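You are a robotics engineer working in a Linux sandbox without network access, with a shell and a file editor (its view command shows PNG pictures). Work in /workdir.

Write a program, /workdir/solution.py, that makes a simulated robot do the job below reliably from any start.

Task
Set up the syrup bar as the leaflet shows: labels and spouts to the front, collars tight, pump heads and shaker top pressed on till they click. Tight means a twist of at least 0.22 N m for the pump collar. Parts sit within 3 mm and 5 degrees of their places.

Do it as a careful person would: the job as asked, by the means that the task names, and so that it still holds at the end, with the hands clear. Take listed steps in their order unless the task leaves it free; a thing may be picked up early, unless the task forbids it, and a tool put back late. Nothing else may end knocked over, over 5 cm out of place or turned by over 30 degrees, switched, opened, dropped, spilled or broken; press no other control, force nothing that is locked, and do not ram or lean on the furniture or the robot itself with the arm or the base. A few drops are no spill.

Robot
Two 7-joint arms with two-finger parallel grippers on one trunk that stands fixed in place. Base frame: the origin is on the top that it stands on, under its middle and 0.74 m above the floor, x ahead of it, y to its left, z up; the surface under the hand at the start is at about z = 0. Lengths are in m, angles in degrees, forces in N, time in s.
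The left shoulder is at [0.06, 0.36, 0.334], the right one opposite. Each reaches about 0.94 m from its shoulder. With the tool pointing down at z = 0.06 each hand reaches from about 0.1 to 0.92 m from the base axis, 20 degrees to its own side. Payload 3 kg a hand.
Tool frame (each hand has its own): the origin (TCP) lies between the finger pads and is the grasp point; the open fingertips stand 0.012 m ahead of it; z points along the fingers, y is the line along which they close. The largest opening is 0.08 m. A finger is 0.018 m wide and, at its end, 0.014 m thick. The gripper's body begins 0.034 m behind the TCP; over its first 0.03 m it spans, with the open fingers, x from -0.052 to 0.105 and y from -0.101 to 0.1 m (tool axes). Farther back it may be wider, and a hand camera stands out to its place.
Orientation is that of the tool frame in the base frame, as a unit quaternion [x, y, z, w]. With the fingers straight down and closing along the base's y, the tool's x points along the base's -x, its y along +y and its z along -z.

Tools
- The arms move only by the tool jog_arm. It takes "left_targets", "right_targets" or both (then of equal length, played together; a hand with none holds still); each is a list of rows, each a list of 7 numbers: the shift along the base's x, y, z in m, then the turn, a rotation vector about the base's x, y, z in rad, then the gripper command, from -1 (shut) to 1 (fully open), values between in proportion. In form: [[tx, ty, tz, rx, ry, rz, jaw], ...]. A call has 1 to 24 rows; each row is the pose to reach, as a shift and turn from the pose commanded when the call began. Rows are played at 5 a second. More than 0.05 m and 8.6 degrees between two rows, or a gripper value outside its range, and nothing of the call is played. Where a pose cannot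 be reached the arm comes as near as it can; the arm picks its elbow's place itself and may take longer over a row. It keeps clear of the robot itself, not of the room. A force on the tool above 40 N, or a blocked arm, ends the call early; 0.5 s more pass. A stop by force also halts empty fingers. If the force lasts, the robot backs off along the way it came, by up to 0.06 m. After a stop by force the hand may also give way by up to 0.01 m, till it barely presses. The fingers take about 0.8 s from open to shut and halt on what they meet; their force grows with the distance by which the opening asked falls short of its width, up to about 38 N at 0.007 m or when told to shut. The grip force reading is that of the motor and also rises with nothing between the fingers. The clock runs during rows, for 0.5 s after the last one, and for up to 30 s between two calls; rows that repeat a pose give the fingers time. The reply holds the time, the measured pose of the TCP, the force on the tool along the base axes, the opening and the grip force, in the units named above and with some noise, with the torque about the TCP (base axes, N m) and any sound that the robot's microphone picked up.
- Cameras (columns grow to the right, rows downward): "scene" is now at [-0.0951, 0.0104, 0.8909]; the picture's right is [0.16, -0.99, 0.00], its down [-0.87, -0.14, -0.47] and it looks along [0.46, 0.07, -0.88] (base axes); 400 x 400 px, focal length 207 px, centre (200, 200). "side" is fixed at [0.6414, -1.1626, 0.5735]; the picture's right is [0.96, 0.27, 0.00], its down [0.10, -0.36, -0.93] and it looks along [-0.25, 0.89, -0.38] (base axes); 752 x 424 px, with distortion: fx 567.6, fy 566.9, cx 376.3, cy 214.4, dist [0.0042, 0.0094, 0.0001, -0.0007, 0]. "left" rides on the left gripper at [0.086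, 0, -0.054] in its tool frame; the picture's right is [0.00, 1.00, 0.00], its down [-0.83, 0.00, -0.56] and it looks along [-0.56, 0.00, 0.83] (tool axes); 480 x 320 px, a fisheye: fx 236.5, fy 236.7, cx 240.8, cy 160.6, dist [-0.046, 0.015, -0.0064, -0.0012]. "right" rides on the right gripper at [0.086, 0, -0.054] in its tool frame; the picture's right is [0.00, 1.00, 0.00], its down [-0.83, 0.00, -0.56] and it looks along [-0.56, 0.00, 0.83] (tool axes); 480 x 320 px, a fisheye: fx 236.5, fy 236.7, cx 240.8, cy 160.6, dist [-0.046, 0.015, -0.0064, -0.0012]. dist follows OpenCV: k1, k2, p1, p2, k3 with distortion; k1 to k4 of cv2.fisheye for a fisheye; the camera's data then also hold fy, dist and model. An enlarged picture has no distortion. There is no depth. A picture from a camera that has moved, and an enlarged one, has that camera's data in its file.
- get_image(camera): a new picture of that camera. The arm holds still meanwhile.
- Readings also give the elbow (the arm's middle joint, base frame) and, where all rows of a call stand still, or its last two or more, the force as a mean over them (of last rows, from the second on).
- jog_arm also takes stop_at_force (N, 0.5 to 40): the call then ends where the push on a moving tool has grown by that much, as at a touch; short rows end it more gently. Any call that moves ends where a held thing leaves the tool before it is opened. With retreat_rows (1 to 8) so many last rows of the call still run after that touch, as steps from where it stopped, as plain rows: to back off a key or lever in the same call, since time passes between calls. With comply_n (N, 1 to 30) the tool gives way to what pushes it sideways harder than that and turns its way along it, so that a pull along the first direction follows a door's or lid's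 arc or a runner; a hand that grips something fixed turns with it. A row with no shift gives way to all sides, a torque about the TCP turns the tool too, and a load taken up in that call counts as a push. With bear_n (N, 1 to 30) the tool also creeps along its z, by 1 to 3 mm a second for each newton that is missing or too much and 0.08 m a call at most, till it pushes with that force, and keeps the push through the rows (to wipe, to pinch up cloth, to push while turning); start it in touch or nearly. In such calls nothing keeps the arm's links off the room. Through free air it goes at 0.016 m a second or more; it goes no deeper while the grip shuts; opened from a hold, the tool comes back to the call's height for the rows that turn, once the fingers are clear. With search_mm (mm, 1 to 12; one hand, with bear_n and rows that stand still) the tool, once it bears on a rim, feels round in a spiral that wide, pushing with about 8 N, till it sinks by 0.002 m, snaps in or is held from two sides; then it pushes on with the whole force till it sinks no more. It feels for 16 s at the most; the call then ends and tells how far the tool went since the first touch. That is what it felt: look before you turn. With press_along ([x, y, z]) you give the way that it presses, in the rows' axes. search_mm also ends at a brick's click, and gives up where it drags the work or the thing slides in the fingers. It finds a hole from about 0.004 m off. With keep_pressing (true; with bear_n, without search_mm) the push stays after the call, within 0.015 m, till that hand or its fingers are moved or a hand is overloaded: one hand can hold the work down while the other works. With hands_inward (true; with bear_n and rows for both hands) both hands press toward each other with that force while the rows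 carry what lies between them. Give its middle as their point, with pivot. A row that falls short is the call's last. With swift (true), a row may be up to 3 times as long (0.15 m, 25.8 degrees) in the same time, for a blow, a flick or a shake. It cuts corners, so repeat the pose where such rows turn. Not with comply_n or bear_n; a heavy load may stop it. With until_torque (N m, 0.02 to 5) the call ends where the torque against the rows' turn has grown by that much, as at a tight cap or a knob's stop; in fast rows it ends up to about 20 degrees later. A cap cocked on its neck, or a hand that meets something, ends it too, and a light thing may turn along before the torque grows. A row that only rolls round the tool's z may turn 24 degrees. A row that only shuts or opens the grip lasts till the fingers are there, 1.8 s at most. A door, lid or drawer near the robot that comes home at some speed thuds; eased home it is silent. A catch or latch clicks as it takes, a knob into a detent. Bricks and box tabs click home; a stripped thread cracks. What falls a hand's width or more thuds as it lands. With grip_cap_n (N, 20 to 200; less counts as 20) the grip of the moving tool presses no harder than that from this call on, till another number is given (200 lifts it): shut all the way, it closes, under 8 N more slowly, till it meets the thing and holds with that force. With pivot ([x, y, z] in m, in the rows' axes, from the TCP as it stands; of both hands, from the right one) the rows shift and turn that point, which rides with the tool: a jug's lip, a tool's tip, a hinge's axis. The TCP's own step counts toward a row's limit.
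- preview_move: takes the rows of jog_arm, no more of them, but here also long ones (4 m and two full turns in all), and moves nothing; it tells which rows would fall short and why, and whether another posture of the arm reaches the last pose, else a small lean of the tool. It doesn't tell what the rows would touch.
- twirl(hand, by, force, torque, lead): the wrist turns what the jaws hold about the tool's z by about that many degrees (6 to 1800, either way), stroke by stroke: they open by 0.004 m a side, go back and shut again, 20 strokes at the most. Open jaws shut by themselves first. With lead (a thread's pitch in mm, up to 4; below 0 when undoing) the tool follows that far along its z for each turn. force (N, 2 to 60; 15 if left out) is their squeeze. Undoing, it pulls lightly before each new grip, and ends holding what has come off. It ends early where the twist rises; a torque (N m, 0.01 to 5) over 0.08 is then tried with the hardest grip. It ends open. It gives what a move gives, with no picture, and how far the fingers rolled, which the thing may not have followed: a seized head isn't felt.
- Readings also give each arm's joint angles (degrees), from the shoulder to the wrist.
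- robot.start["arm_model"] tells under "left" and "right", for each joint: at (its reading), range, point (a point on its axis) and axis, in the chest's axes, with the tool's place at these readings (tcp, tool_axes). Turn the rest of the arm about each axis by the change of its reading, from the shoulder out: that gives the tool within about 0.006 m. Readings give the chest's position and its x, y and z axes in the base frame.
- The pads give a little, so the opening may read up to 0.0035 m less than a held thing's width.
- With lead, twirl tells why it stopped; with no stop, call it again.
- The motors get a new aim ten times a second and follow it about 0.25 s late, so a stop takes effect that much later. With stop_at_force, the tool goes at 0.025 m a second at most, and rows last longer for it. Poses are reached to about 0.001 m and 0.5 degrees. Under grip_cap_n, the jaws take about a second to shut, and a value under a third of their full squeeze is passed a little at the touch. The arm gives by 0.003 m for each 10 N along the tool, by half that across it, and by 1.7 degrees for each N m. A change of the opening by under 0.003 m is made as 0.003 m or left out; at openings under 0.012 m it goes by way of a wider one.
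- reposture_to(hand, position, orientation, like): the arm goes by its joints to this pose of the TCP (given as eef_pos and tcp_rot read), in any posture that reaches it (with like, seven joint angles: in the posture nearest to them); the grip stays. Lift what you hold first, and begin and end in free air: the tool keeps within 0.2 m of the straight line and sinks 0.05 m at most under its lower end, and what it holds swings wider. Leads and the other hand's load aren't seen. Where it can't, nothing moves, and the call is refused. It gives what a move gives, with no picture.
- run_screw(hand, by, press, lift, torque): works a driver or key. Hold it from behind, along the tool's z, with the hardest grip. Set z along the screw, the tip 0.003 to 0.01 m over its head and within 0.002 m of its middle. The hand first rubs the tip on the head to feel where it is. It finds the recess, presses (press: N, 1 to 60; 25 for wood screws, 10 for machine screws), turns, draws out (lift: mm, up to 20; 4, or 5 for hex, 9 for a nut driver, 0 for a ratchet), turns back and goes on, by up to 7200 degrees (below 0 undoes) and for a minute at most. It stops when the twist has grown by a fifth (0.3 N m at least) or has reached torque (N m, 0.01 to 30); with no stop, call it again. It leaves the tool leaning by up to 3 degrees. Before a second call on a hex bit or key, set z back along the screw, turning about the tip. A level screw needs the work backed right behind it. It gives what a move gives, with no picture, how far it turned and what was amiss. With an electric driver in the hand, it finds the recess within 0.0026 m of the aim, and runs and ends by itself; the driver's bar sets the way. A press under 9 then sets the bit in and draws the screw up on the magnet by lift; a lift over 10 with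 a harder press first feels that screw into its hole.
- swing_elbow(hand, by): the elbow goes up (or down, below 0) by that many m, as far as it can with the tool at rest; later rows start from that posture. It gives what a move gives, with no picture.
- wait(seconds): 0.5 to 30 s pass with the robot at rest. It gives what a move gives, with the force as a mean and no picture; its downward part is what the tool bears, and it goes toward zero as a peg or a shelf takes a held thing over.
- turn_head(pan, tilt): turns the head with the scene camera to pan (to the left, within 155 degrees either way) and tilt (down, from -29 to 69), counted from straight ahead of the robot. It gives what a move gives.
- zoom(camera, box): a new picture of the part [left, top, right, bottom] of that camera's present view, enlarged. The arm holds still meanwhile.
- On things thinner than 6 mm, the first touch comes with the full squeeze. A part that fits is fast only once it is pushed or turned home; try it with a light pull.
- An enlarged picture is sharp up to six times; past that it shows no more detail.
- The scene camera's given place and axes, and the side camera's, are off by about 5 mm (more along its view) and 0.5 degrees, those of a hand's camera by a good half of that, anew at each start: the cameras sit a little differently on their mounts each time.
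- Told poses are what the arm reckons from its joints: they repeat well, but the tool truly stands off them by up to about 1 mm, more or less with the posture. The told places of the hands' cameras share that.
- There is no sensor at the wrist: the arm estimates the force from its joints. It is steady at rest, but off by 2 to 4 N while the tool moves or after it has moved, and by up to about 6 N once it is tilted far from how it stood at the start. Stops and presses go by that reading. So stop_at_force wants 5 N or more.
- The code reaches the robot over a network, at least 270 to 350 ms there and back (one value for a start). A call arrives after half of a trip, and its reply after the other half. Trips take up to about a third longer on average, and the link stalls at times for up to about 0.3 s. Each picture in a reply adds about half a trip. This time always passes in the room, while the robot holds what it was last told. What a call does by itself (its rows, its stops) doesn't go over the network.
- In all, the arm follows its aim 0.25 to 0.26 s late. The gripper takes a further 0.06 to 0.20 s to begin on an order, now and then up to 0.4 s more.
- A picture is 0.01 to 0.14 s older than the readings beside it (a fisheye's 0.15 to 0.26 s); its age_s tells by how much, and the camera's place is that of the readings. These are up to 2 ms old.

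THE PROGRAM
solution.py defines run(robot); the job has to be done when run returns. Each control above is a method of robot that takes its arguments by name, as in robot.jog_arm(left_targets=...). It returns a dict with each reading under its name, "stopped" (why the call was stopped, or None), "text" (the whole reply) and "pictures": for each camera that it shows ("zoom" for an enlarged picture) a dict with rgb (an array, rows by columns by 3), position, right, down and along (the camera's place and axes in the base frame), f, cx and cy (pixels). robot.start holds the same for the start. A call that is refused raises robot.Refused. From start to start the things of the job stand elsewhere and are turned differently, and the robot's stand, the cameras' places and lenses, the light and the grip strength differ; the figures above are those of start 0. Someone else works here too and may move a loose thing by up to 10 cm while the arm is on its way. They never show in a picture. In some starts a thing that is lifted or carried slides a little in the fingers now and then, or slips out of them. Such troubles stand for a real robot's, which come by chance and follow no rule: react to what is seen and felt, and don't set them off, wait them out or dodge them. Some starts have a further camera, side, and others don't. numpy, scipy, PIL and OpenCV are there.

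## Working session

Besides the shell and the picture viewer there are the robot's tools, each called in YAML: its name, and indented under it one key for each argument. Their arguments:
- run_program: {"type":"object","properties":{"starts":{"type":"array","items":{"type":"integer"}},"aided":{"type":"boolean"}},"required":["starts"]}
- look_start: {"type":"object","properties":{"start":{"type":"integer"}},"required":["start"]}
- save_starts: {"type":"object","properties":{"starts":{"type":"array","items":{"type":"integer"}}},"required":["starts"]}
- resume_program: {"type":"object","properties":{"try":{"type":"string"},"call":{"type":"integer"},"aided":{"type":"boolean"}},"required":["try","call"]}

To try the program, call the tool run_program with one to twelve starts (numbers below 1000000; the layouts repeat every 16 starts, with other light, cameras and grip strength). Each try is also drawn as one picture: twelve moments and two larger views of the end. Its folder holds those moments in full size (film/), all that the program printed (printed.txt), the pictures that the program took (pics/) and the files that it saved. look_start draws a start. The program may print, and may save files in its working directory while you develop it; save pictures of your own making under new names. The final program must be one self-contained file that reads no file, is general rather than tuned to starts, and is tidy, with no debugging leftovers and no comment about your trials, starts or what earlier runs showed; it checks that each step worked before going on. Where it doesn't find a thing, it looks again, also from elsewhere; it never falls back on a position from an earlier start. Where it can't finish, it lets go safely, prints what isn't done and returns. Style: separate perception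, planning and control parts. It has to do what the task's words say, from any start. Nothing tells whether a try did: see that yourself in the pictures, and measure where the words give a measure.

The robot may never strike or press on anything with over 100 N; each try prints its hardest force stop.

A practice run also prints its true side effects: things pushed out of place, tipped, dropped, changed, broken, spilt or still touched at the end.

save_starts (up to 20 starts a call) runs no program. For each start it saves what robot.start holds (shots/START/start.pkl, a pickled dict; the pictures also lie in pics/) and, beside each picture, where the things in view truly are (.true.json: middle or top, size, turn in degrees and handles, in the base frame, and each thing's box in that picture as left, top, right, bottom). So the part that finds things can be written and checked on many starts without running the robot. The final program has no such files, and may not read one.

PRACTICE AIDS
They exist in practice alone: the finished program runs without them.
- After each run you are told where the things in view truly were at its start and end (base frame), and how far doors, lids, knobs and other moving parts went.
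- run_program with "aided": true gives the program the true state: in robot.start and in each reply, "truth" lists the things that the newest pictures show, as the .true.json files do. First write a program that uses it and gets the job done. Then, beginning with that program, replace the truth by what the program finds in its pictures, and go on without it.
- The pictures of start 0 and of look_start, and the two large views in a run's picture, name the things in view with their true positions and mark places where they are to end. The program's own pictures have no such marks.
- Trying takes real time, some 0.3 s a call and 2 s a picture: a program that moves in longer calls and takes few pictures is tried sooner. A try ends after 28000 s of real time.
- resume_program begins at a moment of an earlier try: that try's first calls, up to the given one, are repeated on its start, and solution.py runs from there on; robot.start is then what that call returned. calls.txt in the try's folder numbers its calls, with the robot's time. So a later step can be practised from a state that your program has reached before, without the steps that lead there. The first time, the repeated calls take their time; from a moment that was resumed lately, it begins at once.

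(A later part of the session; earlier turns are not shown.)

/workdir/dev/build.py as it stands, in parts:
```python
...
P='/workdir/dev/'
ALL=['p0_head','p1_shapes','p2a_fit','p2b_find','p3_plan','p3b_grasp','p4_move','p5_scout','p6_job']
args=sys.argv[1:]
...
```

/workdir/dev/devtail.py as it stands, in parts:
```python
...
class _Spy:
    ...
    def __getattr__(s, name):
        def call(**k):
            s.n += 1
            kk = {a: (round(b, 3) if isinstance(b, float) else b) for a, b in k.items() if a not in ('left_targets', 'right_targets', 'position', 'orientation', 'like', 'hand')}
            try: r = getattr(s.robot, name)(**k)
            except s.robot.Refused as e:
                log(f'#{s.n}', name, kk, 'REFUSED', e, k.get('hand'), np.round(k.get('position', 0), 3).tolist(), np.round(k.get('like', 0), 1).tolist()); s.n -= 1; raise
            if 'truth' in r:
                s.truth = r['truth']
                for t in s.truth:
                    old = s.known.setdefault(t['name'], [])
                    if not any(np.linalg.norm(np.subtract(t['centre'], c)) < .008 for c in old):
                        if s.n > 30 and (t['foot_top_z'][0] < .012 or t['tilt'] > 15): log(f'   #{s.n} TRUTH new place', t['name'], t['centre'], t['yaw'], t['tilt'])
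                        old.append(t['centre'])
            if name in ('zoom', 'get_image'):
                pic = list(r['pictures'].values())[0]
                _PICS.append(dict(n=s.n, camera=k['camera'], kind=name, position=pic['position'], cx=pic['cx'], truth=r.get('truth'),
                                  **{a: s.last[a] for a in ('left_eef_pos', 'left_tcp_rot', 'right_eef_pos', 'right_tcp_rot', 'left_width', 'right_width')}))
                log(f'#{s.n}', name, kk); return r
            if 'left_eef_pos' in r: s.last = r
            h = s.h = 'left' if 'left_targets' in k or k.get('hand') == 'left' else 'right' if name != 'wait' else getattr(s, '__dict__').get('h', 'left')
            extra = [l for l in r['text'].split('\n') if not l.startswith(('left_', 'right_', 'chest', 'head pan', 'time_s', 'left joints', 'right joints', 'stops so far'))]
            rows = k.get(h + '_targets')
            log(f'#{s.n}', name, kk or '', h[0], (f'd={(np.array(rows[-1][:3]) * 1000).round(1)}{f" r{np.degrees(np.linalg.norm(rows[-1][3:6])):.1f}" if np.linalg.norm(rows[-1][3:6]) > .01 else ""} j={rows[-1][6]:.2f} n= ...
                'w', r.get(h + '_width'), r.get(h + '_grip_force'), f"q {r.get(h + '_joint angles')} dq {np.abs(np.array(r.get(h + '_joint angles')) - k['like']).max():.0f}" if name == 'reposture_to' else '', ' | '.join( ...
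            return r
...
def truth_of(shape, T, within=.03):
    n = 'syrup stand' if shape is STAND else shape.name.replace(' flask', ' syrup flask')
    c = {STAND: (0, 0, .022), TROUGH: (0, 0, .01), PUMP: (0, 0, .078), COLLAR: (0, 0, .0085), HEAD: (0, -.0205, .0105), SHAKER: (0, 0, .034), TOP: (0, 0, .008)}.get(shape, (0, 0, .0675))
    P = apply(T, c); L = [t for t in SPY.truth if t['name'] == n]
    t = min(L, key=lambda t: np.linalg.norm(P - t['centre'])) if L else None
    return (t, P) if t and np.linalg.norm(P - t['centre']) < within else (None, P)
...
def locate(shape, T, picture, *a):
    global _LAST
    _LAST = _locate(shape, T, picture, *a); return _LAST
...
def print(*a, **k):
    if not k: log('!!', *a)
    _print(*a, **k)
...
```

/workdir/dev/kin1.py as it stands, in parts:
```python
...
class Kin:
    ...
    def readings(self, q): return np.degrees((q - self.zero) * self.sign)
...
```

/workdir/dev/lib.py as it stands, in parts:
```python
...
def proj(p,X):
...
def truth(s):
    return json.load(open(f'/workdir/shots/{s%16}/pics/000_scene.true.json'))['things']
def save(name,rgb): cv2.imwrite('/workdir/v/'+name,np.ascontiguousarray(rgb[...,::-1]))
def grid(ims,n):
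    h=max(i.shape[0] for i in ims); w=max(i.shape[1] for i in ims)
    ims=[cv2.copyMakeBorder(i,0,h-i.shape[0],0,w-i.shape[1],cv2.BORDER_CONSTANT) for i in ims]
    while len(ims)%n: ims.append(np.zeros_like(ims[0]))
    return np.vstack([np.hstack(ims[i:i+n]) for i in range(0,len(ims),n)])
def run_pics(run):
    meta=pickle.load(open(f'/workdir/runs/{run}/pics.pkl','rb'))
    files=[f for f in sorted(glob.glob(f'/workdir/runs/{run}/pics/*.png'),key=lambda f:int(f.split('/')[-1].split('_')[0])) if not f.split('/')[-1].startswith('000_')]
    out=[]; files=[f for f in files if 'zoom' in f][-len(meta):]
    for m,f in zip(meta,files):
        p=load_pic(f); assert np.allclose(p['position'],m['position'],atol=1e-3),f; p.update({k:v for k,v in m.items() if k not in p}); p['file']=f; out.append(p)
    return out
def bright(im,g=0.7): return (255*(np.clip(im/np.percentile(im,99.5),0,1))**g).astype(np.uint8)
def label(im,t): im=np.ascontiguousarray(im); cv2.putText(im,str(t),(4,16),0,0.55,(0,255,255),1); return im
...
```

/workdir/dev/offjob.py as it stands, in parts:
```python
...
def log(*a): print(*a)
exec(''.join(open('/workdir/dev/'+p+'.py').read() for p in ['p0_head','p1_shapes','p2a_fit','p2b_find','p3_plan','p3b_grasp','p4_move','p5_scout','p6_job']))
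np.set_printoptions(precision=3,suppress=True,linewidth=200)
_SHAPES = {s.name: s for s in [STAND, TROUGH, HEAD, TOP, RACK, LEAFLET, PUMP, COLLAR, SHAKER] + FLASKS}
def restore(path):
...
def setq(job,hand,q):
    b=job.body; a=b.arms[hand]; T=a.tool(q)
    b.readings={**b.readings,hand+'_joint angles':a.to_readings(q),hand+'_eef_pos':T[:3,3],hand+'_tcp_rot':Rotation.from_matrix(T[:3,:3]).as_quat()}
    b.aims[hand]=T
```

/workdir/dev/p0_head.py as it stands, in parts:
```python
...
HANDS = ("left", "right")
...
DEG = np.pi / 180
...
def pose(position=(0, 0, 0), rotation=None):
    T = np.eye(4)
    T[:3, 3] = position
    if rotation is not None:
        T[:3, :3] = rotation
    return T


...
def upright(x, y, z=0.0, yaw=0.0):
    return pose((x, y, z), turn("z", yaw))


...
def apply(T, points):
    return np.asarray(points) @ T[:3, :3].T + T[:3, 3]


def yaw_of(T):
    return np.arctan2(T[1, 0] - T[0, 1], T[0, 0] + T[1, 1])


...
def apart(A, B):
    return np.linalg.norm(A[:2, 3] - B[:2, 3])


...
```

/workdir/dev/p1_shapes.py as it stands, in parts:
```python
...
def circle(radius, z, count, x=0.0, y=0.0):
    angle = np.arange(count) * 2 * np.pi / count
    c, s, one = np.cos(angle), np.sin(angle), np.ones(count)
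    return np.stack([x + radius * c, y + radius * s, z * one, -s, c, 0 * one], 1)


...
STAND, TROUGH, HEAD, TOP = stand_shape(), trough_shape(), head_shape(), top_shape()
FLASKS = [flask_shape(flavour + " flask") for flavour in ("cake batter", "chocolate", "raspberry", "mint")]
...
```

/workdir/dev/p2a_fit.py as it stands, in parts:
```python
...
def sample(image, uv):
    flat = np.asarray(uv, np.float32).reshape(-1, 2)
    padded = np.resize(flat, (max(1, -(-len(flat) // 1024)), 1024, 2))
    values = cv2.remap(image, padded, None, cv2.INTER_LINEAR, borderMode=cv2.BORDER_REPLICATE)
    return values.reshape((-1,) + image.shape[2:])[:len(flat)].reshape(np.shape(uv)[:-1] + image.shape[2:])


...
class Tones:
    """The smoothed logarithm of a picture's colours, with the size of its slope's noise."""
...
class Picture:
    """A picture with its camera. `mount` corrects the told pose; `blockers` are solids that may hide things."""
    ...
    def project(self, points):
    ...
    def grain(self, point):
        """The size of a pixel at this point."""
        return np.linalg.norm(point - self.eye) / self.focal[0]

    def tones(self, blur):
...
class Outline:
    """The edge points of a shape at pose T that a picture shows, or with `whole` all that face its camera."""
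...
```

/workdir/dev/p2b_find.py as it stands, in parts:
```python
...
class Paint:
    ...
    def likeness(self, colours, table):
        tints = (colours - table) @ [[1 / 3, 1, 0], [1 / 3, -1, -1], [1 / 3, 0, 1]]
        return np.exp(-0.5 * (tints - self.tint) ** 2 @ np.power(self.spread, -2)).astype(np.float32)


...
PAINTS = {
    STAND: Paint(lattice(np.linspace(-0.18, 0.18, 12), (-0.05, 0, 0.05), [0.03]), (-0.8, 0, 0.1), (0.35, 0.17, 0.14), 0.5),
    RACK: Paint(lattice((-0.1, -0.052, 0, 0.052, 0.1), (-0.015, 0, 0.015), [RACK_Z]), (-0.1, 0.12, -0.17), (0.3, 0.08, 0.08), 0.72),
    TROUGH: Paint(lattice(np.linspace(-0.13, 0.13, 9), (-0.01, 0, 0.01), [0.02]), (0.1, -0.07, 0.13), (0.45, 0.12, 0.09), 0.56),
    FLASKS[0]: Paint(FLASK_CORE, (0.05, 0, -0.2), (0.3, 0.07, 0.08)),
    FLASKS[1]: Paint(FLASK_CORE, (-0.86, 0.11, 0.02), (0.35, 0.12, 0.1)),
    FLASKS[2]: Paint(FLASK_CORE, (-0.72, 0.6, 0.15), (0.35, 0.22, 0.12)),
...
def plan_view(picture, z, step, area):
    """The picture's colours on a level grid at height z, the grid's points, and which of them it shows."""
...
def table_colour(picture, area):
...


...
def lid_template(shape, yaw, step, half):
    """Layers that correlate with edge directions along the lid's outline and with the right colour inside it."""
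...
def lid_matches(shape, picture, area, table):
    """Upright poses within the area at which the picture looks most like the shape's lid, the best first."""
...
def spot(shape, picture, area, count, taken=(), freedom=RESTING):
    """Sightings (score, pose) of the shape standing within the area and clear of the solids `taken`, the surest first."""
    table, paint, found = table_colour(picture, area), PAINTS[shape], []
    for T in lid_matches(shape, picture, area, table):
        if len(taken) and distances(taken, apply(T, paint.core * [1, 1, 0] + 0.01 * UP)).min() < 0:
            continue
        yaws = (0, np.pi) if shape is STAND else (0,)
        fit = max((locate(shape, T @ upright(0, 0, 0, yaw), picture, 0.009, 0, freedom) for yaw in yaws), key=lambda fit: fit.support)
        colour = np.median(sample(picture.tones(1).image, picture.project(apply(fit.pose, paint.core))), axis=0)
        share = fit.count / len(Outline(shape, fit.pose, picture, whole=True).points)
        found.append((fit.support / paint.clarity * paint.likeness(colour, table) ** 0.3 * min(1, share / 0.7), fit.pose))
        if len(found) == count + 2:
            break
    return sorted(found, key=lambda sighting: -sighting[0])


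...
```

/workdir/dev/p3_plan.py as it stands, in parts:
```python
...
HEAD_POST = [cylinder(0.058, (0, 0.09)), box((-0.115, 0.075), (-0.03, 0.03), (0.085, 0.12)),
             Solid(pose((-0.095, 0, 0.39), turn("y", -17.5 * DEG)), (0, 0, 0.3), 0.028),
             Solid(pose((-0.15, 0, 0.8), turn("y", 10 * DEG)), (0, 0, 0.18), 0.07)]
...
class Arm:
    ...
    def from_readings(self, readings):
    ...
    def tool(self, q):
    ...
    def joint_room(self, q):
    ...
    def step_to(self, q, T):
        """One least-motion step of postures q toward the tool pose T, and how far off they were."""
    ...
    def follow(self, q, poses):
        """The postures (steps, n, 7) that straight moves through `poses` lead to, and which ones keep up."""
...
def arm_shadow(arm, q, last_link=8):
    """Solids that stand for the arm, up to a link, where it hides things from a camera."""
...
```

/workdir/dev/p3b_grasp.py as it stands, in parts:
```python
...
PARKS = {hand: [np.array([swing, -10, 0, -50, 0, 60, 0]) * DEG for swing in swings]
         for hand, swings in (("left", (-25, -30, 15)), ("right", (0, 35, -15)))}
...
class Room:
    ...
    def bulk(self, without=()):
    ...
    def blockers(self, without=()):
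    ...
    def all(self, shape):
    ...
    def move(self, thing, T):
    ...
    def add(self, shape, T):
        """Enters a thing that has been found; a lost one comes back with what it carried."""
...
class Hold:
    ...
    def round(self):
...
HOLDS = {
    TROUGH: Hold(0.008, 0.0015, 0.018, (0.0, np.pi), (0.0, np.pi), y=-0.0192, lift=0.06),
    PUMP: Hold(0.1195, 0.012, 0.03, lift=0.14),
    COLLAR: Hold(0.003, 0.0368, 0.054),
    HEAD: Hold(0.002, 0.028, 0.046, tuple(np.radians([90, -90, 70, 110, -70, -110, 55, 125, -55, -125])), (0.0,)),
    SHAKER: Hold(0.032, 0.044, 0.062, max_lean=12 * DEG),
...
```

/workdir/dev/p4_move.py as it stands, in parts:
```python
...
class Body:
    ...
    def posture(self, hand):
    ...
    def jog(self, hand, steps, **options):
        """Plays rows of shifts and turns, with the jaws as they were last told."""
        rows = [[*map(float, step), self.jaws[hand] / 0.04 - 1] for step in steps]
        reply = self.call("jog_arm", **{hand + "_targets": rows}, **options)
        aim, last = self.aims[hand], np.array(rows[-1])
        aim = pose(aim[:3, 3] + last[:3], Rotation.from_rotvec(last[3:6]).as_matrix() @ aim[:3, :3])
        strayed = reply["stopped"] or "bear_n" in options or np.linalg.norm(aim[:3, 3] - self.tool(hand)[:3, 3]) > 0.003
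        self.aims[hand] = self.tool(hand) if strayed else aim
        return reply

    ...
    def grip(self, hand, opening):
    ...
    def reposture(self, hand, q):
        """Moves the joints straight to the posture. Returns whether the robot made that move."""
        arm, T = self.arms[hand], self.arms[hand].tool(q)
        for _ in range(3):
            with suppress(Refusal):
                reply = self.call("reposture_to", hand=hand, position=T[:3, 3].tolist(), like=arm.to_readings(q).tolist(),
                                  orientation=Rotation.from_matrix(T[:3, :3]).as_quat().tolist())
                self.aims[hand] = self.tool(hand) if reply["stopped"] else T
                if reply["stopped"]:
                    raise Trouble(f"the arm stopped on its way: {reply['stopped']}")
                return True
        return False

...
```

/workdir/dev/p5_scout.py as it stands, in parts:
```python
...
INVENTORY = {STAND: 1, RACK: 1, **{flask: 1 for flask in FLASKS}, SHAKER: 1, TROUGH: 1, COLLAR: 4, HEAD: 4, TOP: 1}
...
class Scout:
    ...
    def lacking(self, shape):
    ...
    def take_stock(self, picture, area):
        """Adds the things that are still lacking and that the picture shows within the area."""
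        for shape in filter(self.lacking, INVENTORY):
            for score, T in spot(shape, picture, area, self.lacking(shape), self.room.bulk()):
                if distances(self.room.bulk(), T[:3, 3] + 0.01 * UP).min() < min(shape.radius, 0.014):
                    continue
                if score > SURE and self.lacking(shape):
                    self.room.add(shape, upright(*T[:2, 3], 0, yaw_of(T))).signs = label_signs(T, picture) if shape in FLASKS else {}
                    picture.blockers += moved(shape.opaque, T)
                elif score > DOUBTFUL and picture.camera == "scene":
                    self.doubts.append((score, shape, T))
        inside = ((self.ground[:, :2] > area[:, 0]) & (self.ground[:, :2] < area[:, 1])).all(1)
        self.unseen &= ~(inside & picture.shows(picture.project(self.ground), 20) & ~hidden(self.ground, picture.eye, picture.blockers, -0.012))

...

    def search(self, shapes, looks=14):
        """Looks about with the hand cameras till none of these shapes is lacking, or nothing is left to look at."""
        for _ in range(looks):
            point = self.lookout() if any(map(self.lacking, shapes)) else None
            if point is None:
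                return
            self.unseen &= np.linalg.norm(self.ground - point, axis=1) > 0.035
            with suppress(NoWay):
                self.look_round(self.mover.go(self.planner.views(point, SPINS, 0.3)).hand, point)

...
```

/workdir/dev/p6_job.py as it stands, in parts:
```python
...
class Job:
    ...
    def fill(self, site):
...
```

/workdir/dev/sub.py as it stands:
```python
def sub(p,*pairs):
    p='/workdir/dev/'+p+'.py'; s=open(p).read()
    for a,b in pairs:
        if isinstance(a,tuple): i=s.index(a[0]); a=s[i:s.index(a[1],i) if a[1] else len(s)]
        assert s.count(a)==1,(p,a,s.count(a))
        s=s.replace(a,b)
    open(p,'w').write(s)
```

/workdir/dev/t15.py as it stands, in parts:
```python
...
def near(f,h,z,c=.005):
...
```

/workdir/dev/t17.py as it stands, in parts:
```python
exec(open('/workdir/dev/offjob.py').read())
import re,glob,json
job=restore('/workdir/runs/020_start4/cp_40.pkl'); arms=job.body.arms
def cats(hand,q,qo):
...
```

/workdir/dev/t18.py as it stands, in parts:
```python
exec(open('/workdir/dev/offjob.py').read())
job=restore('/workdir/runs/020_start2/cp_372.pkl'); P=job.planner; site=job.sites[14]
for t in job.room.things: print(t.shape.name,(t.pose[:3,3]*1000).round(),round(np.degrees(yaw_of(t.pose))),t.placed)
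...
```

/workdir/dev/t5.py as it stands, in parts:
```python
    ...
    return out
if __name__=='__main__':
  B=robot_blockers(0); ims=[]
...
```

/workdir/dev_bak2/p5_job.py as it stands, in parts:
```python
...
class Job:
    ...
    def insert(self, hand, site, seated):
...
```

```bash
cd /workdir; cat > dev/t20.py <<'E'
import sys; sys.path.insert(0,'/workdir/dev')
from lib import *
ims=[]
for run,c in (('023_start5',(0.506,0.471,0.068)),('023_start8',(0.356,0.484,0.068))):
    P=run_pics(run); k=0
    for p in P:
        uv=proj(p,np.array(c)); h,w=p['rgb'].shape[:2]
        if 0<uv[0]<w and 0<uv[1]<h and (np.array(c)-p['position'])@p['along']>0:
            im=bright(p['rgb']); cv2.circle(im,tuple(int(v) for v in uv),40,(255,0,0),1); ims.append(label(cv2.resize(im,(400,400)),f"{run[-1]} {p['n']} {p['camera']}"))
print(len(ims)); save('a.png',grid(ims,4))
E
python3 dev/t20.py
```

```text
7
```

View /workdir/v/a.png

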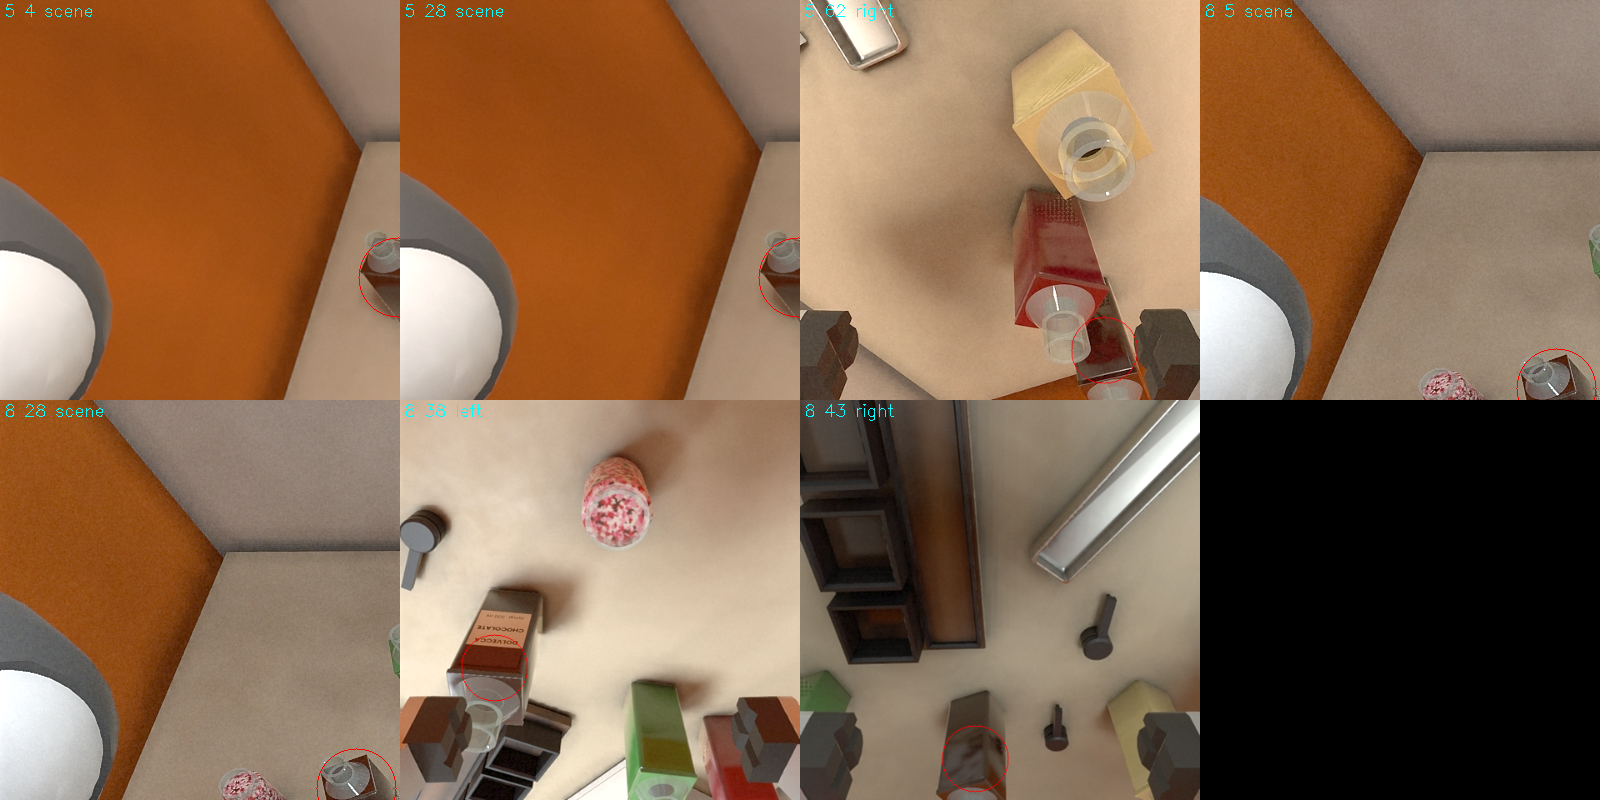

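```bash
cd /workdir; export OMP_NUM_THREADS=1 OPENBLAS_NUM_THREADS=1; cat > dev/t21.py <<'E'
import sys; sys.path.insert(0,'/workdir/dev')
from lib import *
exec(open('/workdir/dev/offjob.py').read())
def overview(run,job):
    P=[p for p in run_pics(run) if p['camera']=='scene']; t=P[8:16]
    d=dict(t[0]); d['rgb']=np.vstack([np.hstack([p['rgb'] for p in t[4*j:4*j+4]]) for j in (0,1)])
    return Picture(d,'scene',job.scout.cameras.mounts['scene'],HEAD_POST[:2]+[s for h in HANDS for s in arm_shadow(job.body.arms[h],PARKS[h][0])]),t
if __name__=='__main__':
  ims=[]
  for run in sorted(glob.glob('runs/023_*'),key=lambda r:int(r.split('start')[1])):
    run=run[5:]; job=restore(glob.glob(f'runs/{run}/cp_*.pkl')[0]); pic,t=overview(run,job)
    tr={x['name']:x for p in t for x in p['truth']}
    table=table_colour(pic,job.room.area); out=[]
    for sh in FLASKS:
        x=tr.get(sh.name.replace(' flask',' syrup flask'))
        if not x: continue
        T=upright(*x['centre'][:2],0,x['yaw']*DEG); paint=PAINTS[sh]
        fit=locate(sh,T,pic,0.009,0)
        col=np.median(sample(pic.tones(1).image,pic.project(apply(fit.pose,paint.core))),axis=0)
        tint=(col-table)@[[1/3,1,0],[1/3,-1,-1],[1/3,0,1]]
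        share=fit.count/len(Outline(sh,fit.pose,pic,whole=True).points)
        m=[ (k,G) for k,G in zip(range(6),lid_matches(sh,pic,job.room.area,table)) if apart(G,T)<.012]
        out.append(f"{sh.name[:4]} s{fit.support:.2f} sh{share:.2f} {np.round(tint,2)} L{paint.likeness(col,table):.2f} m{m[0][0] if m else '-'}")
        if sh is FLASKS[1]:
            u,v=pic.project(apply(T,[0,0,.07])).astype(int); ims.append(label(cv2.resize(bright(pic.rgb)[max(v-70,0):v+70,u-70:u+70],(280,280)),run[9:]))
    print(run[9:],' | '.join(out))
  save('a.png',grid(ims,6))
E
python3 dev/t21.py
```

```text
0 cake s0.69 sh1.00 [-0.01  0.03 -0.18] L0.87 m0 | choc s0.72 sh1.00 [-0.73  0.04  0.02] L0.81 m0 | rasp s0.69 sh1.00 [-0.76  0.56  0.14] L0.97 m0 | mint s0.70 sh1.00 [-0.44 -0.43 -0.23] L0.86 m0
1 cake s0.79 sh1.00 [ 0.08 -0.01 -0.13] L0.68 m0 | choc s0.70 sh1.00 [-0.88  0.08  0.01] L0.97 m0 | rasp s0.68 sh1.00 [-0.65  0.55  0.16] L0.96 m0 | mint s0.62 sh1.00 [-0.46 -0.48 -0.34] L0.97 m0
3 cake s0.69 sh1.00 [-0.    0.01 -0.13] L0.69 m0 | choc s0.72 sh1.00 [-0.79  0.02  0.03] L0.75 m0 | rasp s0.68 sh1.00 [-0.65  0.54  0.16] L0.94 m0 | mint s0.63 sh1.00 [-0.49 -0.54 -0.4 ] L0.80 m0
5 cake s0.74 sh1.00 [ 0.07  0.01 -0.16] L0.87 m0 | choc s0.70 sh1.00 [-0.96  0.14  0.01] L0.92 m- | rasp s0.66 sh1.00 [-0.69  0.55  0.09] L0.86 m0 | mint s0.65 sh1.00 [-0.4  -0.4  -0.28] L0.90 m0
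6 cake s0.69 sh1.00 [ 0.1  -0.   -0.17] L0.93 m0 | choc s0.65 sh1.00 [-0.88  0.09  0.02] L0.99 m0 | rasp s0.69 sh1.00 [-0.64  0.43  0.16] L0.72 m0 | mint s0.70 sh1.00 [-0.52 -0.4  -0.27] L0.93 m0
7 cake s0.63 sh1.00 [ 0.04  0.   -0.16] L0.87 m0 | choc s0.60 sh1.00 [-0.67  0.07  0.06] L0.75 m1 | rasp s0.65 sh1.00 [-0.71  0.41  0.08] L0.59 m0 | mint s0.00 sh0.00 [ 0.07 -0.08  0.12] L0.00 m-
8 cake s0.59 sh0.17 [ 0.28 -0.08  0.14] L0.00 m- | choc s0.70 sh1.00 [-0.91  0.09 -0.03] L0.87 m- | rasp s0.75 sh1.00 [-0.9   0.57  0.14] L0.87 m0 | mint s0.73 sh1.00 [-0.68 -0.39 -0.3 ] L0.83 m0
9 cake s0.74 sh0.97 [-0.01 -0.   -0.16] L0.86 m0 | choc s0.68 sh1.00 [-0.76  0.06  0.05] L0.82 m0 | rasp s0.60 sh1.00 [-0.69  0.47  0.09] L0.73 m0 | mint s0.70 sh1.00 [-0.47 -0.41 -0.33] L0.97 m0
10 cake s0.65 sh1.00 [-0.05  0.04 -0.15] L0.68 m0 | choc s0.71 sh1.00 [-0.75  0.05 -0.03] L0.75 m0 | rasp s0.73 sh0.46 [-0.39  0.09  0.12] L0.04 m0 | mint s0.64 sh1.00 [-0.57 -0.42 -0.32] L0.97 m0
11 cake s0.65 sh1.00 [ 0.03  0.01 -0.14] L0.73 m0 | choc s0.62 sh1.00 [-0.8   0.06  0.05] L0.87 m0 | rasp s0.74 sh1.00 [-0.71  0.79  0.27] L0.41 m0 | mint s0.69 sh1.00 [-0.46 -0.47 -0.34] L0.98 m0
12 cake s0.59 sh1.00 [-0.09 -0.   -0.14] L0.70 m0 | choc s0.64 sh1.00 [-0.77  0.1   0.04] L0.95 m0 | rasp s0.68 sh1.00 [-0.71  0.51  0.18] L0.88 m0 | mint s0.66 sh1.00 [-0.52 -0.4  -0.28] L0.93 m0
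13 cake s0.63 sh1.00 [-0.01 -0.   -0.15] L0.81 m0 | choc s0.80 sh1.00 [-1.    0.21  0.03] L0.67 m0 | rasp s0.63 sh1.00 [-0.61  0.49  0.13] L0.83 m0 | mint s0.63 sh1.00 [-0.52 -0.34 -0.22] L0.73 m0
```

```bash
cd /workdir; export OMP_NUM_THREADS=1 OPENBLAS_NUM_THREADS=1; cat > dev/t22.py <<'E'
exec(open('/workdir/dev/t21.py').read().split("if __name__")[0])
for run in ('023_start5','023_start8','023_start7'):
    job=restore(glob.glob(f'runs/{run}/cp_*.pkl')[0]); pic,t=overview(run,job)
    tr={x['name']:x for p in t for x in p['truth']}; x=tr['chocolate syrup flask']; sh=FLASKS[1]; area=job.room.area
    table=table_colour(pic,area)
    print(run,x['centre'],[np.round(G[:2,3],3).tolist() for k,G in zip(range(9),lid_matches(sh,pic,area,table))])
    step = max(np.clip(sh.radius / 30, 0.0008, 0.003), pic.grain(np.r_[area.mean(1), 0])); half = int(sh.radius / step) + 1
    colours, points, shown = plan_view(pic, sh.lid, step, area + [-half * step, half * step])
    likeness = PAINTS[sh].likeness(cv2.GaussianBlur(colours, (0, 0), 0.0015 / step), table) * shown
    b=cv2.GaussianBlur(likeness, (0, 0), 0.005 / step); near=np.linalg.norm(points[...,:2]-x['centre'][:2],axis=-1)<.04
    image = cv2.GaussianBlur(colours, (0, 0), 0.6)
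    noise = np.median(np.linalg.norm(np.diff(image, axis=1), axis=-1)[shown[:, 1:]]) + 0.004
    layers = cv2.GaussianBlur(np.dstack([Tones(image, noise, 1).edges * shown[..., None], likeness]), (0, 0), 0.6)
    tm=lid_template(sh,x['yaw']*DEG,step,half); nn=near[half:-half,half:-half]
    print(step,b[near].max(),shown[near].mean(),cv2.matchTemplate(layers,tm,cv2.TM_CCORR)[nn].max())
    print([(round(s,2),np.round(T[:2,3],3).tolist()) for s,T in spot(sh,pic,area,1,[])])
    ij=np.argwhere(near); a,c=ij.min(0)-30,ij.max(0)+30
    im=bright(np.exp(colours[a[0]:c[0],a[1]:c[1]])); lk=np.dstack([(likeness[a[0]:c[0],a[1]:c[1]]*255).astype(np.uint8)]*3)
    globals().setdefault('ims',[]).append(cv2.resize(np.vstack([im,lk]),(300,600)))
save('a.png',grid(ims,3))
E
python3 dev/t22.py
```

```text
023_start5 [0.506, 0.471, 0.068] [[0.294, 0.108], [0.353, -0.046], [0.352, 0.093], [0.363, -0.185], [0.297, -0.119], [0.367, -0.117], [0.353, 0.024], [0.46, 0.459], [0.296, -0.17]]
0.0011880167192820398 0.87503225 1.0 0.5242762
[(np.float64(0.51), [0.352, -0.043]), (np.float64(0.49), [0.354, 0.098]), (np.float64(0.44), [0.302, 0.107])]
023_start8 [0.356, 0.484, 0.068] [[0.331, 0.091], [0.322, 0.318], [0.4, 0.031], [0.298, 0.437], [0.483, -0.02], [0.378, 0.107], [0.55, 0.403], [0.376, 0.163], [0.357, 0.482]]
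0.0011702016842880364 0.86821973 1.0 0.5700789
[(np.float64(0.54), [0.33, 0.318]), (np.float64(0.49), [0.338, 0.094]), (np.float64(0.36), [0.402, 0.035])]
023_start7 [0.274, 0.189, 0.068] [[0.305, 0.294], [0.277, 0.189], [0.305, 0.236], [0.306, 0.067], [0.377, 0.075], [0.374, 0.005], [0.557, 0.012], [0.362, 0.202], [0.362, 0.16]]
0.0011725380534546737 0.87648743 1.0 0.6876282
[(np.float64(0.9), [0.275, 0.189]), (np.float64(0.54), [0.305, 0.294]), (np.float64(0.43), [0.313, 0.231])]
```

View /workdir/v/a.png

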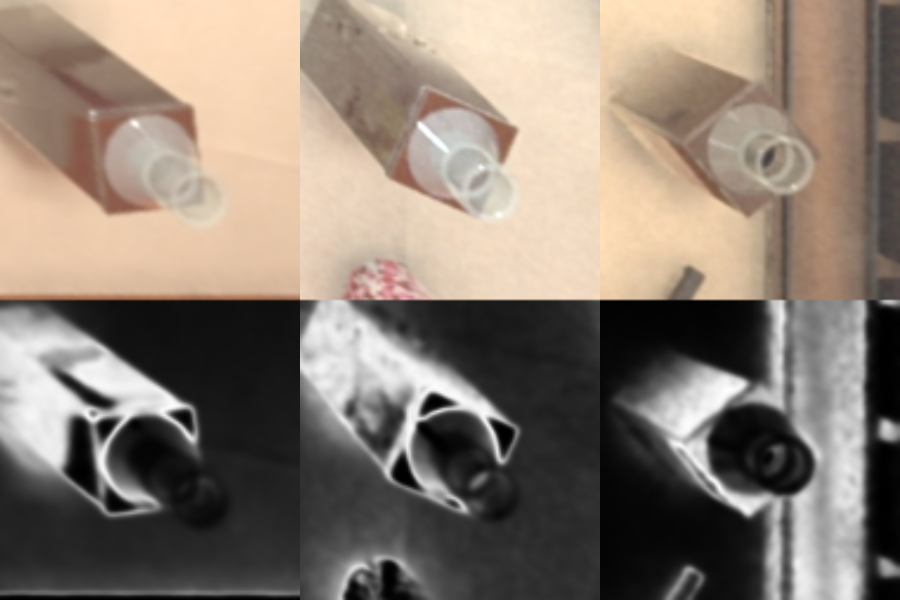

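```bash
cd /workdir; export OMP_NUM_THREADS=1 OPENBLAS_NUM_THREADS=1; python3 - <<'E'
exec(open('/workdir/dev/sub.py').read())
sub('p2b_find',("        if len(found) == count + 2:\n","        if sum(score > 0.9 for score, _ in found) >= count or len(found) == count + 8:\n"),
 ("(-0.86, 0.11, 0.02), (0.35, 0.12, 0.1)","(-0.86, 0.14, 0.02), (0.35, 0.16, 0.1)"))
E
cat > dev/t22.py <<'E'
exec(open('/workdir/dev/t21.py').read().split("if __name__")[0])
import time
for run in sorted(glob.glob('runs/023_*'),key=lambda r:int(r.split('start')[1])):
    run=run[5:]; job=restore(glob.glob(f'runs/{run}/cp_*.pkl')[0]); pic,t=overview(run,job); room=job.room
    ref=list(room.things); room.things=ref[:2]; pic.blockers+=room.blockers(); t0=time.time()
    job.scout.take_stock(pic,room.area)
    extra=[(x.shape.name,np.round(x.pose[:2,3],3)) for x in room.things if not any(r.shape is x.shape and apart(r.pose,x.pose)<.02 for r in ref)]
    print(run[9:],round(time.time()-t0),'lack',[s.name for s in INVENTORY if job.scout.lacking(s)],'extra',extra,'doubts',[(d[1].name[:6],round(d[0],2),any(r.shape is d[1] and apart(r.pose,d[2])<.02 for r in ref)) for d in job.scout.doubts if job.scout.lacking(d[1])])
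E
python3 dev/t22.py
```

```text
0 11 lack ['pump collar'] extra [] doubts []
1 10 lack ['pump collar'] extra [] doubts []
3 10 lack ['pump collar'] extra [] doubts []
5 12 lack ['pump collar'] extra [('chocolate flask', array([0.506, 0.476]))] doubts []
6 10 lack ['pump collar'] extra [] doubts []
7 14 lack ['mint flask', 'pump head'] extra [] doubts [('pump h', np.float64(0.59), False), ('pump h', np.float64(0.52), False), ('pump h', np.float64(0.51), False), ('pump h', np.float64(0.48), False), ('pump h', np.float64(0.47), False), ('pump h', np.float64(0.47), False), ('pump h', np.float64(0.46), False), ('pump h', np.float64(0.44), False)]
8 12 lack ['cake batter flask', 'pump head'] extra [('chocolate flask', array([0.358, 0.485]))] doubts [('pump h', np.float64(0.64), False), ('pump h', np.float64(0.63), False), ('pump h', np.float64(0.61), False), ('pump h', np.float64(0.54), False), ('pump h', np.float64(0.51), False), ('pump h', np.float64(0.47), False), ('pump h', np.float64(0.46), False), ('pump h', np.float64(0.45), False)]
9 14 lack [] extra [] doubts []
10 12 lack ['raspberry flask', 'sprinkle shaker'] extra [] doubts [('sprink', np.float64(0.64), True)]
11 10 lack ['pump collar'] extra [] doubts []
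12 10 lack ['pump collar'] extra [] doubts []
13 13 lack ['pump collar'] extra [] doubts []
```

```bash
cd /workdir; export OMP_NUM_THREADS=1 OPENBLAS_NUM_THREADS=1; python3 - <<'E'
exec(open('/workdir/dev/sub.py').read())
sub('p5_scout',("""            for score, T in spot(shape, picture, area, self.lacking(shape), self.room.bulk()):
""","""            for score, T in spot(shape, picture, area, self.lacking(shape), self.room.bulk())[:self.lacking(shape) + 1]:
"""),("def search(self, shapes, looks=14)","def search(self, shapes, looks=18)"))
E
cat > dev/kin.py <<'E'
# kinematic dry run of the whole job from an explored room: python3 dev/kin.py START...
import sys,glob,json,time
exec(open('/workdir/dev/offjob.py').read())
def dry(path,start,verbose=False):
    job=restore(path); body=job.body; room=job.room
    tr=json.load(open(f'/workdir/shots/{start%16}/pics/000_scene.true.json'))['things']
    for cam in ('left','right','side'):
        try: tr+=json.load(open(f'/workdir/shots/{start%16}/pics/000_{cam}.true.json'))['things']
        except FileNotFoundError: pass
    for sh in FLASKS:
        x=next((t for t in tr if t['name']==sh.name.replace(' flask',' syrup flask')),None)
        if x and not room.all(sh): room.add(sh,upright(*x['centre'][:2],0,x['yaw']*DEG))
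        if x: room.all(sh)[0].pose=upright(*room.all(sh)[0].pose[:2,3],0,x['yaw']*DEG)
    stats=dict(rep=0,jog=0,deg=0)
    def call(name,**k):
        if name=='reposture_to':
            h=k['hand']; q=body.arms[h].from_readings(np.array(k['like'])); stats['deg']+=np.degrees(np.abs(q-body.posture(h)).max()); setq(job,h,q); stats['rep']+=1
        elif name=='jog_arm':
            h='left' if 'left_targets' in k else 'right'; row=np.array(k[h+'_targets'][-1]); A=body.aims[h]; a=body.arms[h]
            B=pose(A[:3,3]+row[:3],Rotation.from_rotvec(row[3:6]).as_matrix()@A[:3,:3])
            tr_,ok=a.follow(body.posture(h)[None],[body.tool(h),B]); q=a.step_to(tr_[-1,0],B)[0]
            if not ok[0] or a.joint_room(q)<0: print('   JOG FAILS',h,ok,np.degrees(a.joint_room(q)))
            setq(job,h,q); body.aims[h]=A; stats['jog']+=1
            body.readings[h+'_width']=(row[6]+1)*.04 if row[6]>-1 else stats['w']
        body.readings={**body.readings,'stopped':None,'text':'heard: snap'}
        return body.readings
    body.call=call
    sc=job.scout; sc.inspect=lambda *a,**k:None; sc.inspect_load=lambda *a,**k:None; sc.read_label=lambda f:None
    hands=job.hands; hands.push=lambda hand,seated,force: body.move(hand,seated); hands.screw=lambda *a:True
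    job.check=lambda *a:True
    _pick=hands.pick; out=[]
    def pick(thing,grip,picks):
        stats['w']=HOLDS[thing.shape].width; tilt=np.degrees(np.arccos(-grip[2,2]))
        out.append(f"{picks[0].hand[0]}{'/%d'%round(tilt) if tilt>1 else ''}:{picks[0].cost:.1f}"); return _pick(thing,grip,picks)
    hands.pick=pick
    _put=hands.put_by
    def put(*a): out.append('by'); return _put(*a)
    hands.put_by=put
    job.note=lambda site,tr: out.append(f'!{tr}')
    t0=time.time()
    for s in job.sites:
        if s.thing: continue
        out.append('|'+s.name[:2]); t1=time.time()
        try: job.fill(s)
        except Trouble as e:
            out.append(f'FAIL {e} {[np.round(t.pose[:2,3],3).tolist() for t in room.all(s.shape) if not t.placed]}'); break
        if time.time()-t1>15: out.append(f'({time.time()-t1:.0f}s)')
    print(start,f'cpu {time.time()-t0:.0f}',{k:round(v) for k,v in stats.items() if k!='w'},' '.join(out),flush=True)
    return job
if __name__=='__main__':
  for s in map(int,sys.argv[1:]):
    path={2:'runs/020_start2',4:'runs/020_start4'}.get(s) or sorted(glob.glob(f'runs/02[34]_start{s}'))[-1]
    dry(min(glob.glob(path+'/cp_*.pkl'),key=lambda p:int(p.split('_')[-1][:-4])),s)
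E
(timeout 560 python3 dev/kin.py 0 1 2 3 > v/k1.txt 2>&1 &  timeout 560 python3 dev/kin.py 4 5 6 7 > v/k2.txt 2>&1; wait); cat v/k1.txt v/k2.txt | cut -c1-900
```

```text
   JOG FAILS left [False] 12.07357941039635
0 cpu 192 {'rep': 64, 'jog': 148, 'deg': 2694} |dr r:1.4 |ca l:1.3 |ch r:1.3 |ra l/15:2.7 |mi r/15:1.7 |pu r:1.6 |pu r:1.7 |pu r:1.7 |pu r:1.7 |co l:2.0 |co l:2.0 |co r/45:4.2 by r:1.9 (25s) |co !the pump collar is out of reach !the pump collar is out of reach !the pump collar is out of reach !the pump collar is out of reach !the pump collar is out of reach !the pump collar is out of reach !the pump collar is out of reach !the pump collar is out of reach FAIL the collar of the mint flask could not be fitted [[0.177, -0.299]]
   JOG FAILS left [False] 8.901453816067802
   JOG FAILS left [False] 24.937231945798473
1 cpu 153 {'rep': 60, 'jog': 153, 'deg': 2245} |dr l:1.7 |ca r/15:2.2 |ch r:1.7 |ra r:1.1 |mi r/15:1.1 |pu r:1.8 |pu r:1.7 |pu r:1.7 |pu r/15:1.3 |co l:7.1 |co r:2.5 |co r/45:1.9 by r:2.2 (17s) |co !the pump collar is out of reach !the pump collar is out of reach !the pump collar is out of reach !the pump collar is out of reach !the pump collar is out of reach !the pump collar is out of reach !the pump collar is out of reach !the pump collar is out of reach FAIL the collar of the mint flask could not be fitted [[0.19, -0.338]]
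2 cpu 180 {'rep': 66, 'jog': 182, 'deg': 3384} |dr r:1.5 |ca l:1.2 |ch l/15:1.8 |ra l:1.1 |mi l/15:1.6 |pu l/15:1.5 (17s) |pu l:1.8 (17s) |pu l:1.9 |pu l/15:1.5 |co l:2.1 |co l:1.9 |co l:1.9 |co l:1.9 |he r/30:4.8 |he r:2.9 |he r/15:2.3 |he !the pump head is out of reach !the pump head is out of reach !the pump head is out of reach !the pump head is out of reach !the pump head is out of reach !the pump head is out of reach !the pump head is out of reach !the pump head is out of reach FAIL the head of the mint flask could not be fitted [[0.162, 0.405]]
/workdir/dev/kin.py:33: RuntimeWarning: invalid value encountered in arccos
  stats['w']=HOLDS[thing.shape].width; tilt=np.degrees(np.arccos(-grip[2,2]))
4 cpu 107 {'rep': 111, 'jog': 246, 'deg': 4488} |dr r:1.7 |ca l:1.6 |ch l:1.0 |ra l:1.1 |mi r:1.3 |pu r:1.9 |pu r:1.9 |pu r:1.8 |pu r:1.8 |co l:2.2 |co l/45:1.9 by l:1.9 |co l/45:2.1 by l:1.9 |co r/30:2.4 by r:1.9 |he r:2.1 |he r:2.2 |he l:2.6 |he l:2.6 |sp r/15:2.8 |sh l:2.2
5 cpu 98 {'rep': 105, 'jog': 236, 'deg': 4673} |dr l/15:1.4 |ca l:1.4 |ch l:2.2 |ra l:1.1 |mi l:2.0 |pu r:1.9 |pu r:1.8 |pu r:1.8 |pu r:1.8 |co l:2.1 |co r:4.2 |co l/15:1.8 by l:2.4 |co r/45:2.3 by r:2.2 |he r:2.2 |he r:2.8 |he l/15:1.9 |he r/45:3.1 |sp r/30:4.5 |sh r/30:1.8
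6 cpu 2 {'rep': 0, 'jog': 0, 'deg': 0} |dr !the drip trough is out of reach !the drip trough is out of reach !the drip trough is out of reach !the drip trough is out of reach !the drip trough is out of reach !the drip trough is out of reach !the drip trough is out of reach !the drip trough is out of reach FAIL the drip trough could not be fitted [[0.788, -0.53]]
7 cpu 11 {'rep': 0, 'jog': 0, 'deg': 0} |dr !the drip trough is out of reach !the drip trough is out of reach !the drip trough is out of reach !the drip trough is out of reach !the drip trough is out of reach !the drip trough is out of reach !the drip trough is out of reach !the drip trough is out of reach FAIL the drip trough could not be fitted [[0.179, 0.228]]
```

```bash
cd /workdir; export OMP_NUM_THREADS=1 OPENBLAS_NUM_THREADS=1; cat > dev/t23.py <<'E'
import glob,json
exec(open('/workdir/dev/offjob.py').read())
def cp(s):
    path={2:'runs/020_start2',4:'runs/020_start4'}.get(s) or sorted(glob.glob(f'runs/02[34]_start{s}'))[-1]
    return min(glob.glob(path+'/cp_*.pkl'),key=lambda p:int(p.split('_')[-1][:-4]))
if __name__=='__main__':
  for s in range(14):
    job=restore(cp(s)); room=job.room; tr=json.load(open(f'/workdir/shots/{s%16}/pics/000_scene.true.json'))['things']
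    near=[]
    for t in room.things:
        d=min((apart(t.pose,a.base),h[0]) for h,a in job.body.arms.items()); dp=np.linalg.norm(t.pose[:2,3])
        if d[0]<.19 or dp<.2: near.append(f"{t.shape.name.split()[-1]}{np.round(t.pose[:2,3],3).tolist()}{d[1]}{d[0]:.3f}"+(f" y{np.degrees(yaw_of(t.pose)):.0f}" if t.shape in(HEAD,TROUGH) else ''))
    bad=[]
    for x in tr:
        n=x['name'].replace(' syrup flask',' flask').replace('syrup stand','stand')
        if n in _SHAPES and not any(np.linalg.norm(t.pose[:2,3]-x['centre'][:2])<.03 for t in room.all(_SHAPES[n])): bad.append((n,x['centre'],x['yaw']))
    print(s,'wall %.2f'%room.area[1,1],' '.join(near),'BAD' if bad else '',bad or '')
E
python3 dev/t23.py; grep -E "found drip" runs/023_start6/log.txt
```

```text
0 wall 0.66 flask[0.101, 0.203]l0.162 collar[0.177, -0.299]r0.132 head[0.169, 0.243]l0.160 y-4 top[0.119, -0.04]r0.325 collar[0.197, -0.383]r0.138  
1 wall 0.51 flask[0.111, 0.227]l0.143 flask[0.19, -0.004]r0.379 shaker[0.234, 0.3]l0.184 collar[0.19, -0.338]r0.132 top[0.168, -0.265]r0.144  
2 wall 0.81 collar[0.199, -0.012]r0.374 head[0.217, 0.41]l0.165 y27 head[0.162, 0.405]l0.111 y-179  
3 wall 0.51 flask[0.118, -0.082]r0.284 flask[0.133, 0.005]l0.362 top[0.199, -0.314]r0.146 collar[0.188, -0.459]r0.162  
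4 wall 0.61 collar[0.186, -0.29]r0.144 collar[0.205, -0.43]r0.160  
5 wall 0.62 shaker[0.228, 0.416]l0.177 collar[0.168, -0.249]r0.154 head[0.234, 0.297]l0.185 y3 BAD [('chocolate flask', [0.506, 0.471, 0.068], 173.0)]
6 wall 0.62 collar[0.137, -0.216]r0.163 collar[0.224, -0.343]r0.165 head[0.177, 0.228]l0.176 y7 collar[0.227, -0.413]r0.175 BAD [('drip trough', [0.174, -0.002, 0.01], 54.0)]
7 wall 0.81 trough[0.179, 0.228]l0.178 y90 collar[0.153, -0.126]r0.251  
8 wall 0.81 collar[0.137, -0.208]r0.170 collar[0.151, -0.005]r0.366 head[0.239, 0.377]l0.180 y-6 flask[0.177, 0.468]l0.159 BAD [('chocolate flask', [0.356, 0.484, 0.068], -156.0)]
9 wall 0.61 flask[0.188, 0.35]l0.129 trough[0.188, 0.004]l0.378 y44 collar[0.144, -0.218]r0.165 collar[0.191, -0.292]r0.148 collar[0.234, -0.405]r0.180  
10 wall 0.71 flask[0.078, 0.178]l0.183 collar[0.12, -0.248]r0.128 collar[0.231, -0.33]r0.174 head[0.235, 0.372]l0.176 y-8  
11 wall 0.52 flask[0.042, 0.154]l0.207 flask[0.122, -0.082]r0.285 collar[0.217, -0.366]r0.157  
12 wall 0.52 head[0.152, 0.117]l0.260 y-14 top[0.212, -0.311]r0.160  
13 wall 0.52 flask[0.051, 0.168]l0.192 collar[0.226, -0.386]r0.168 head[0.101, -0.01]r0.352 y135 top[0.196, -0.313]r0.144 collar[0.163, -0.43]r0.125  
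   #36 found drip trough [ 788. -530.    0.] 
```

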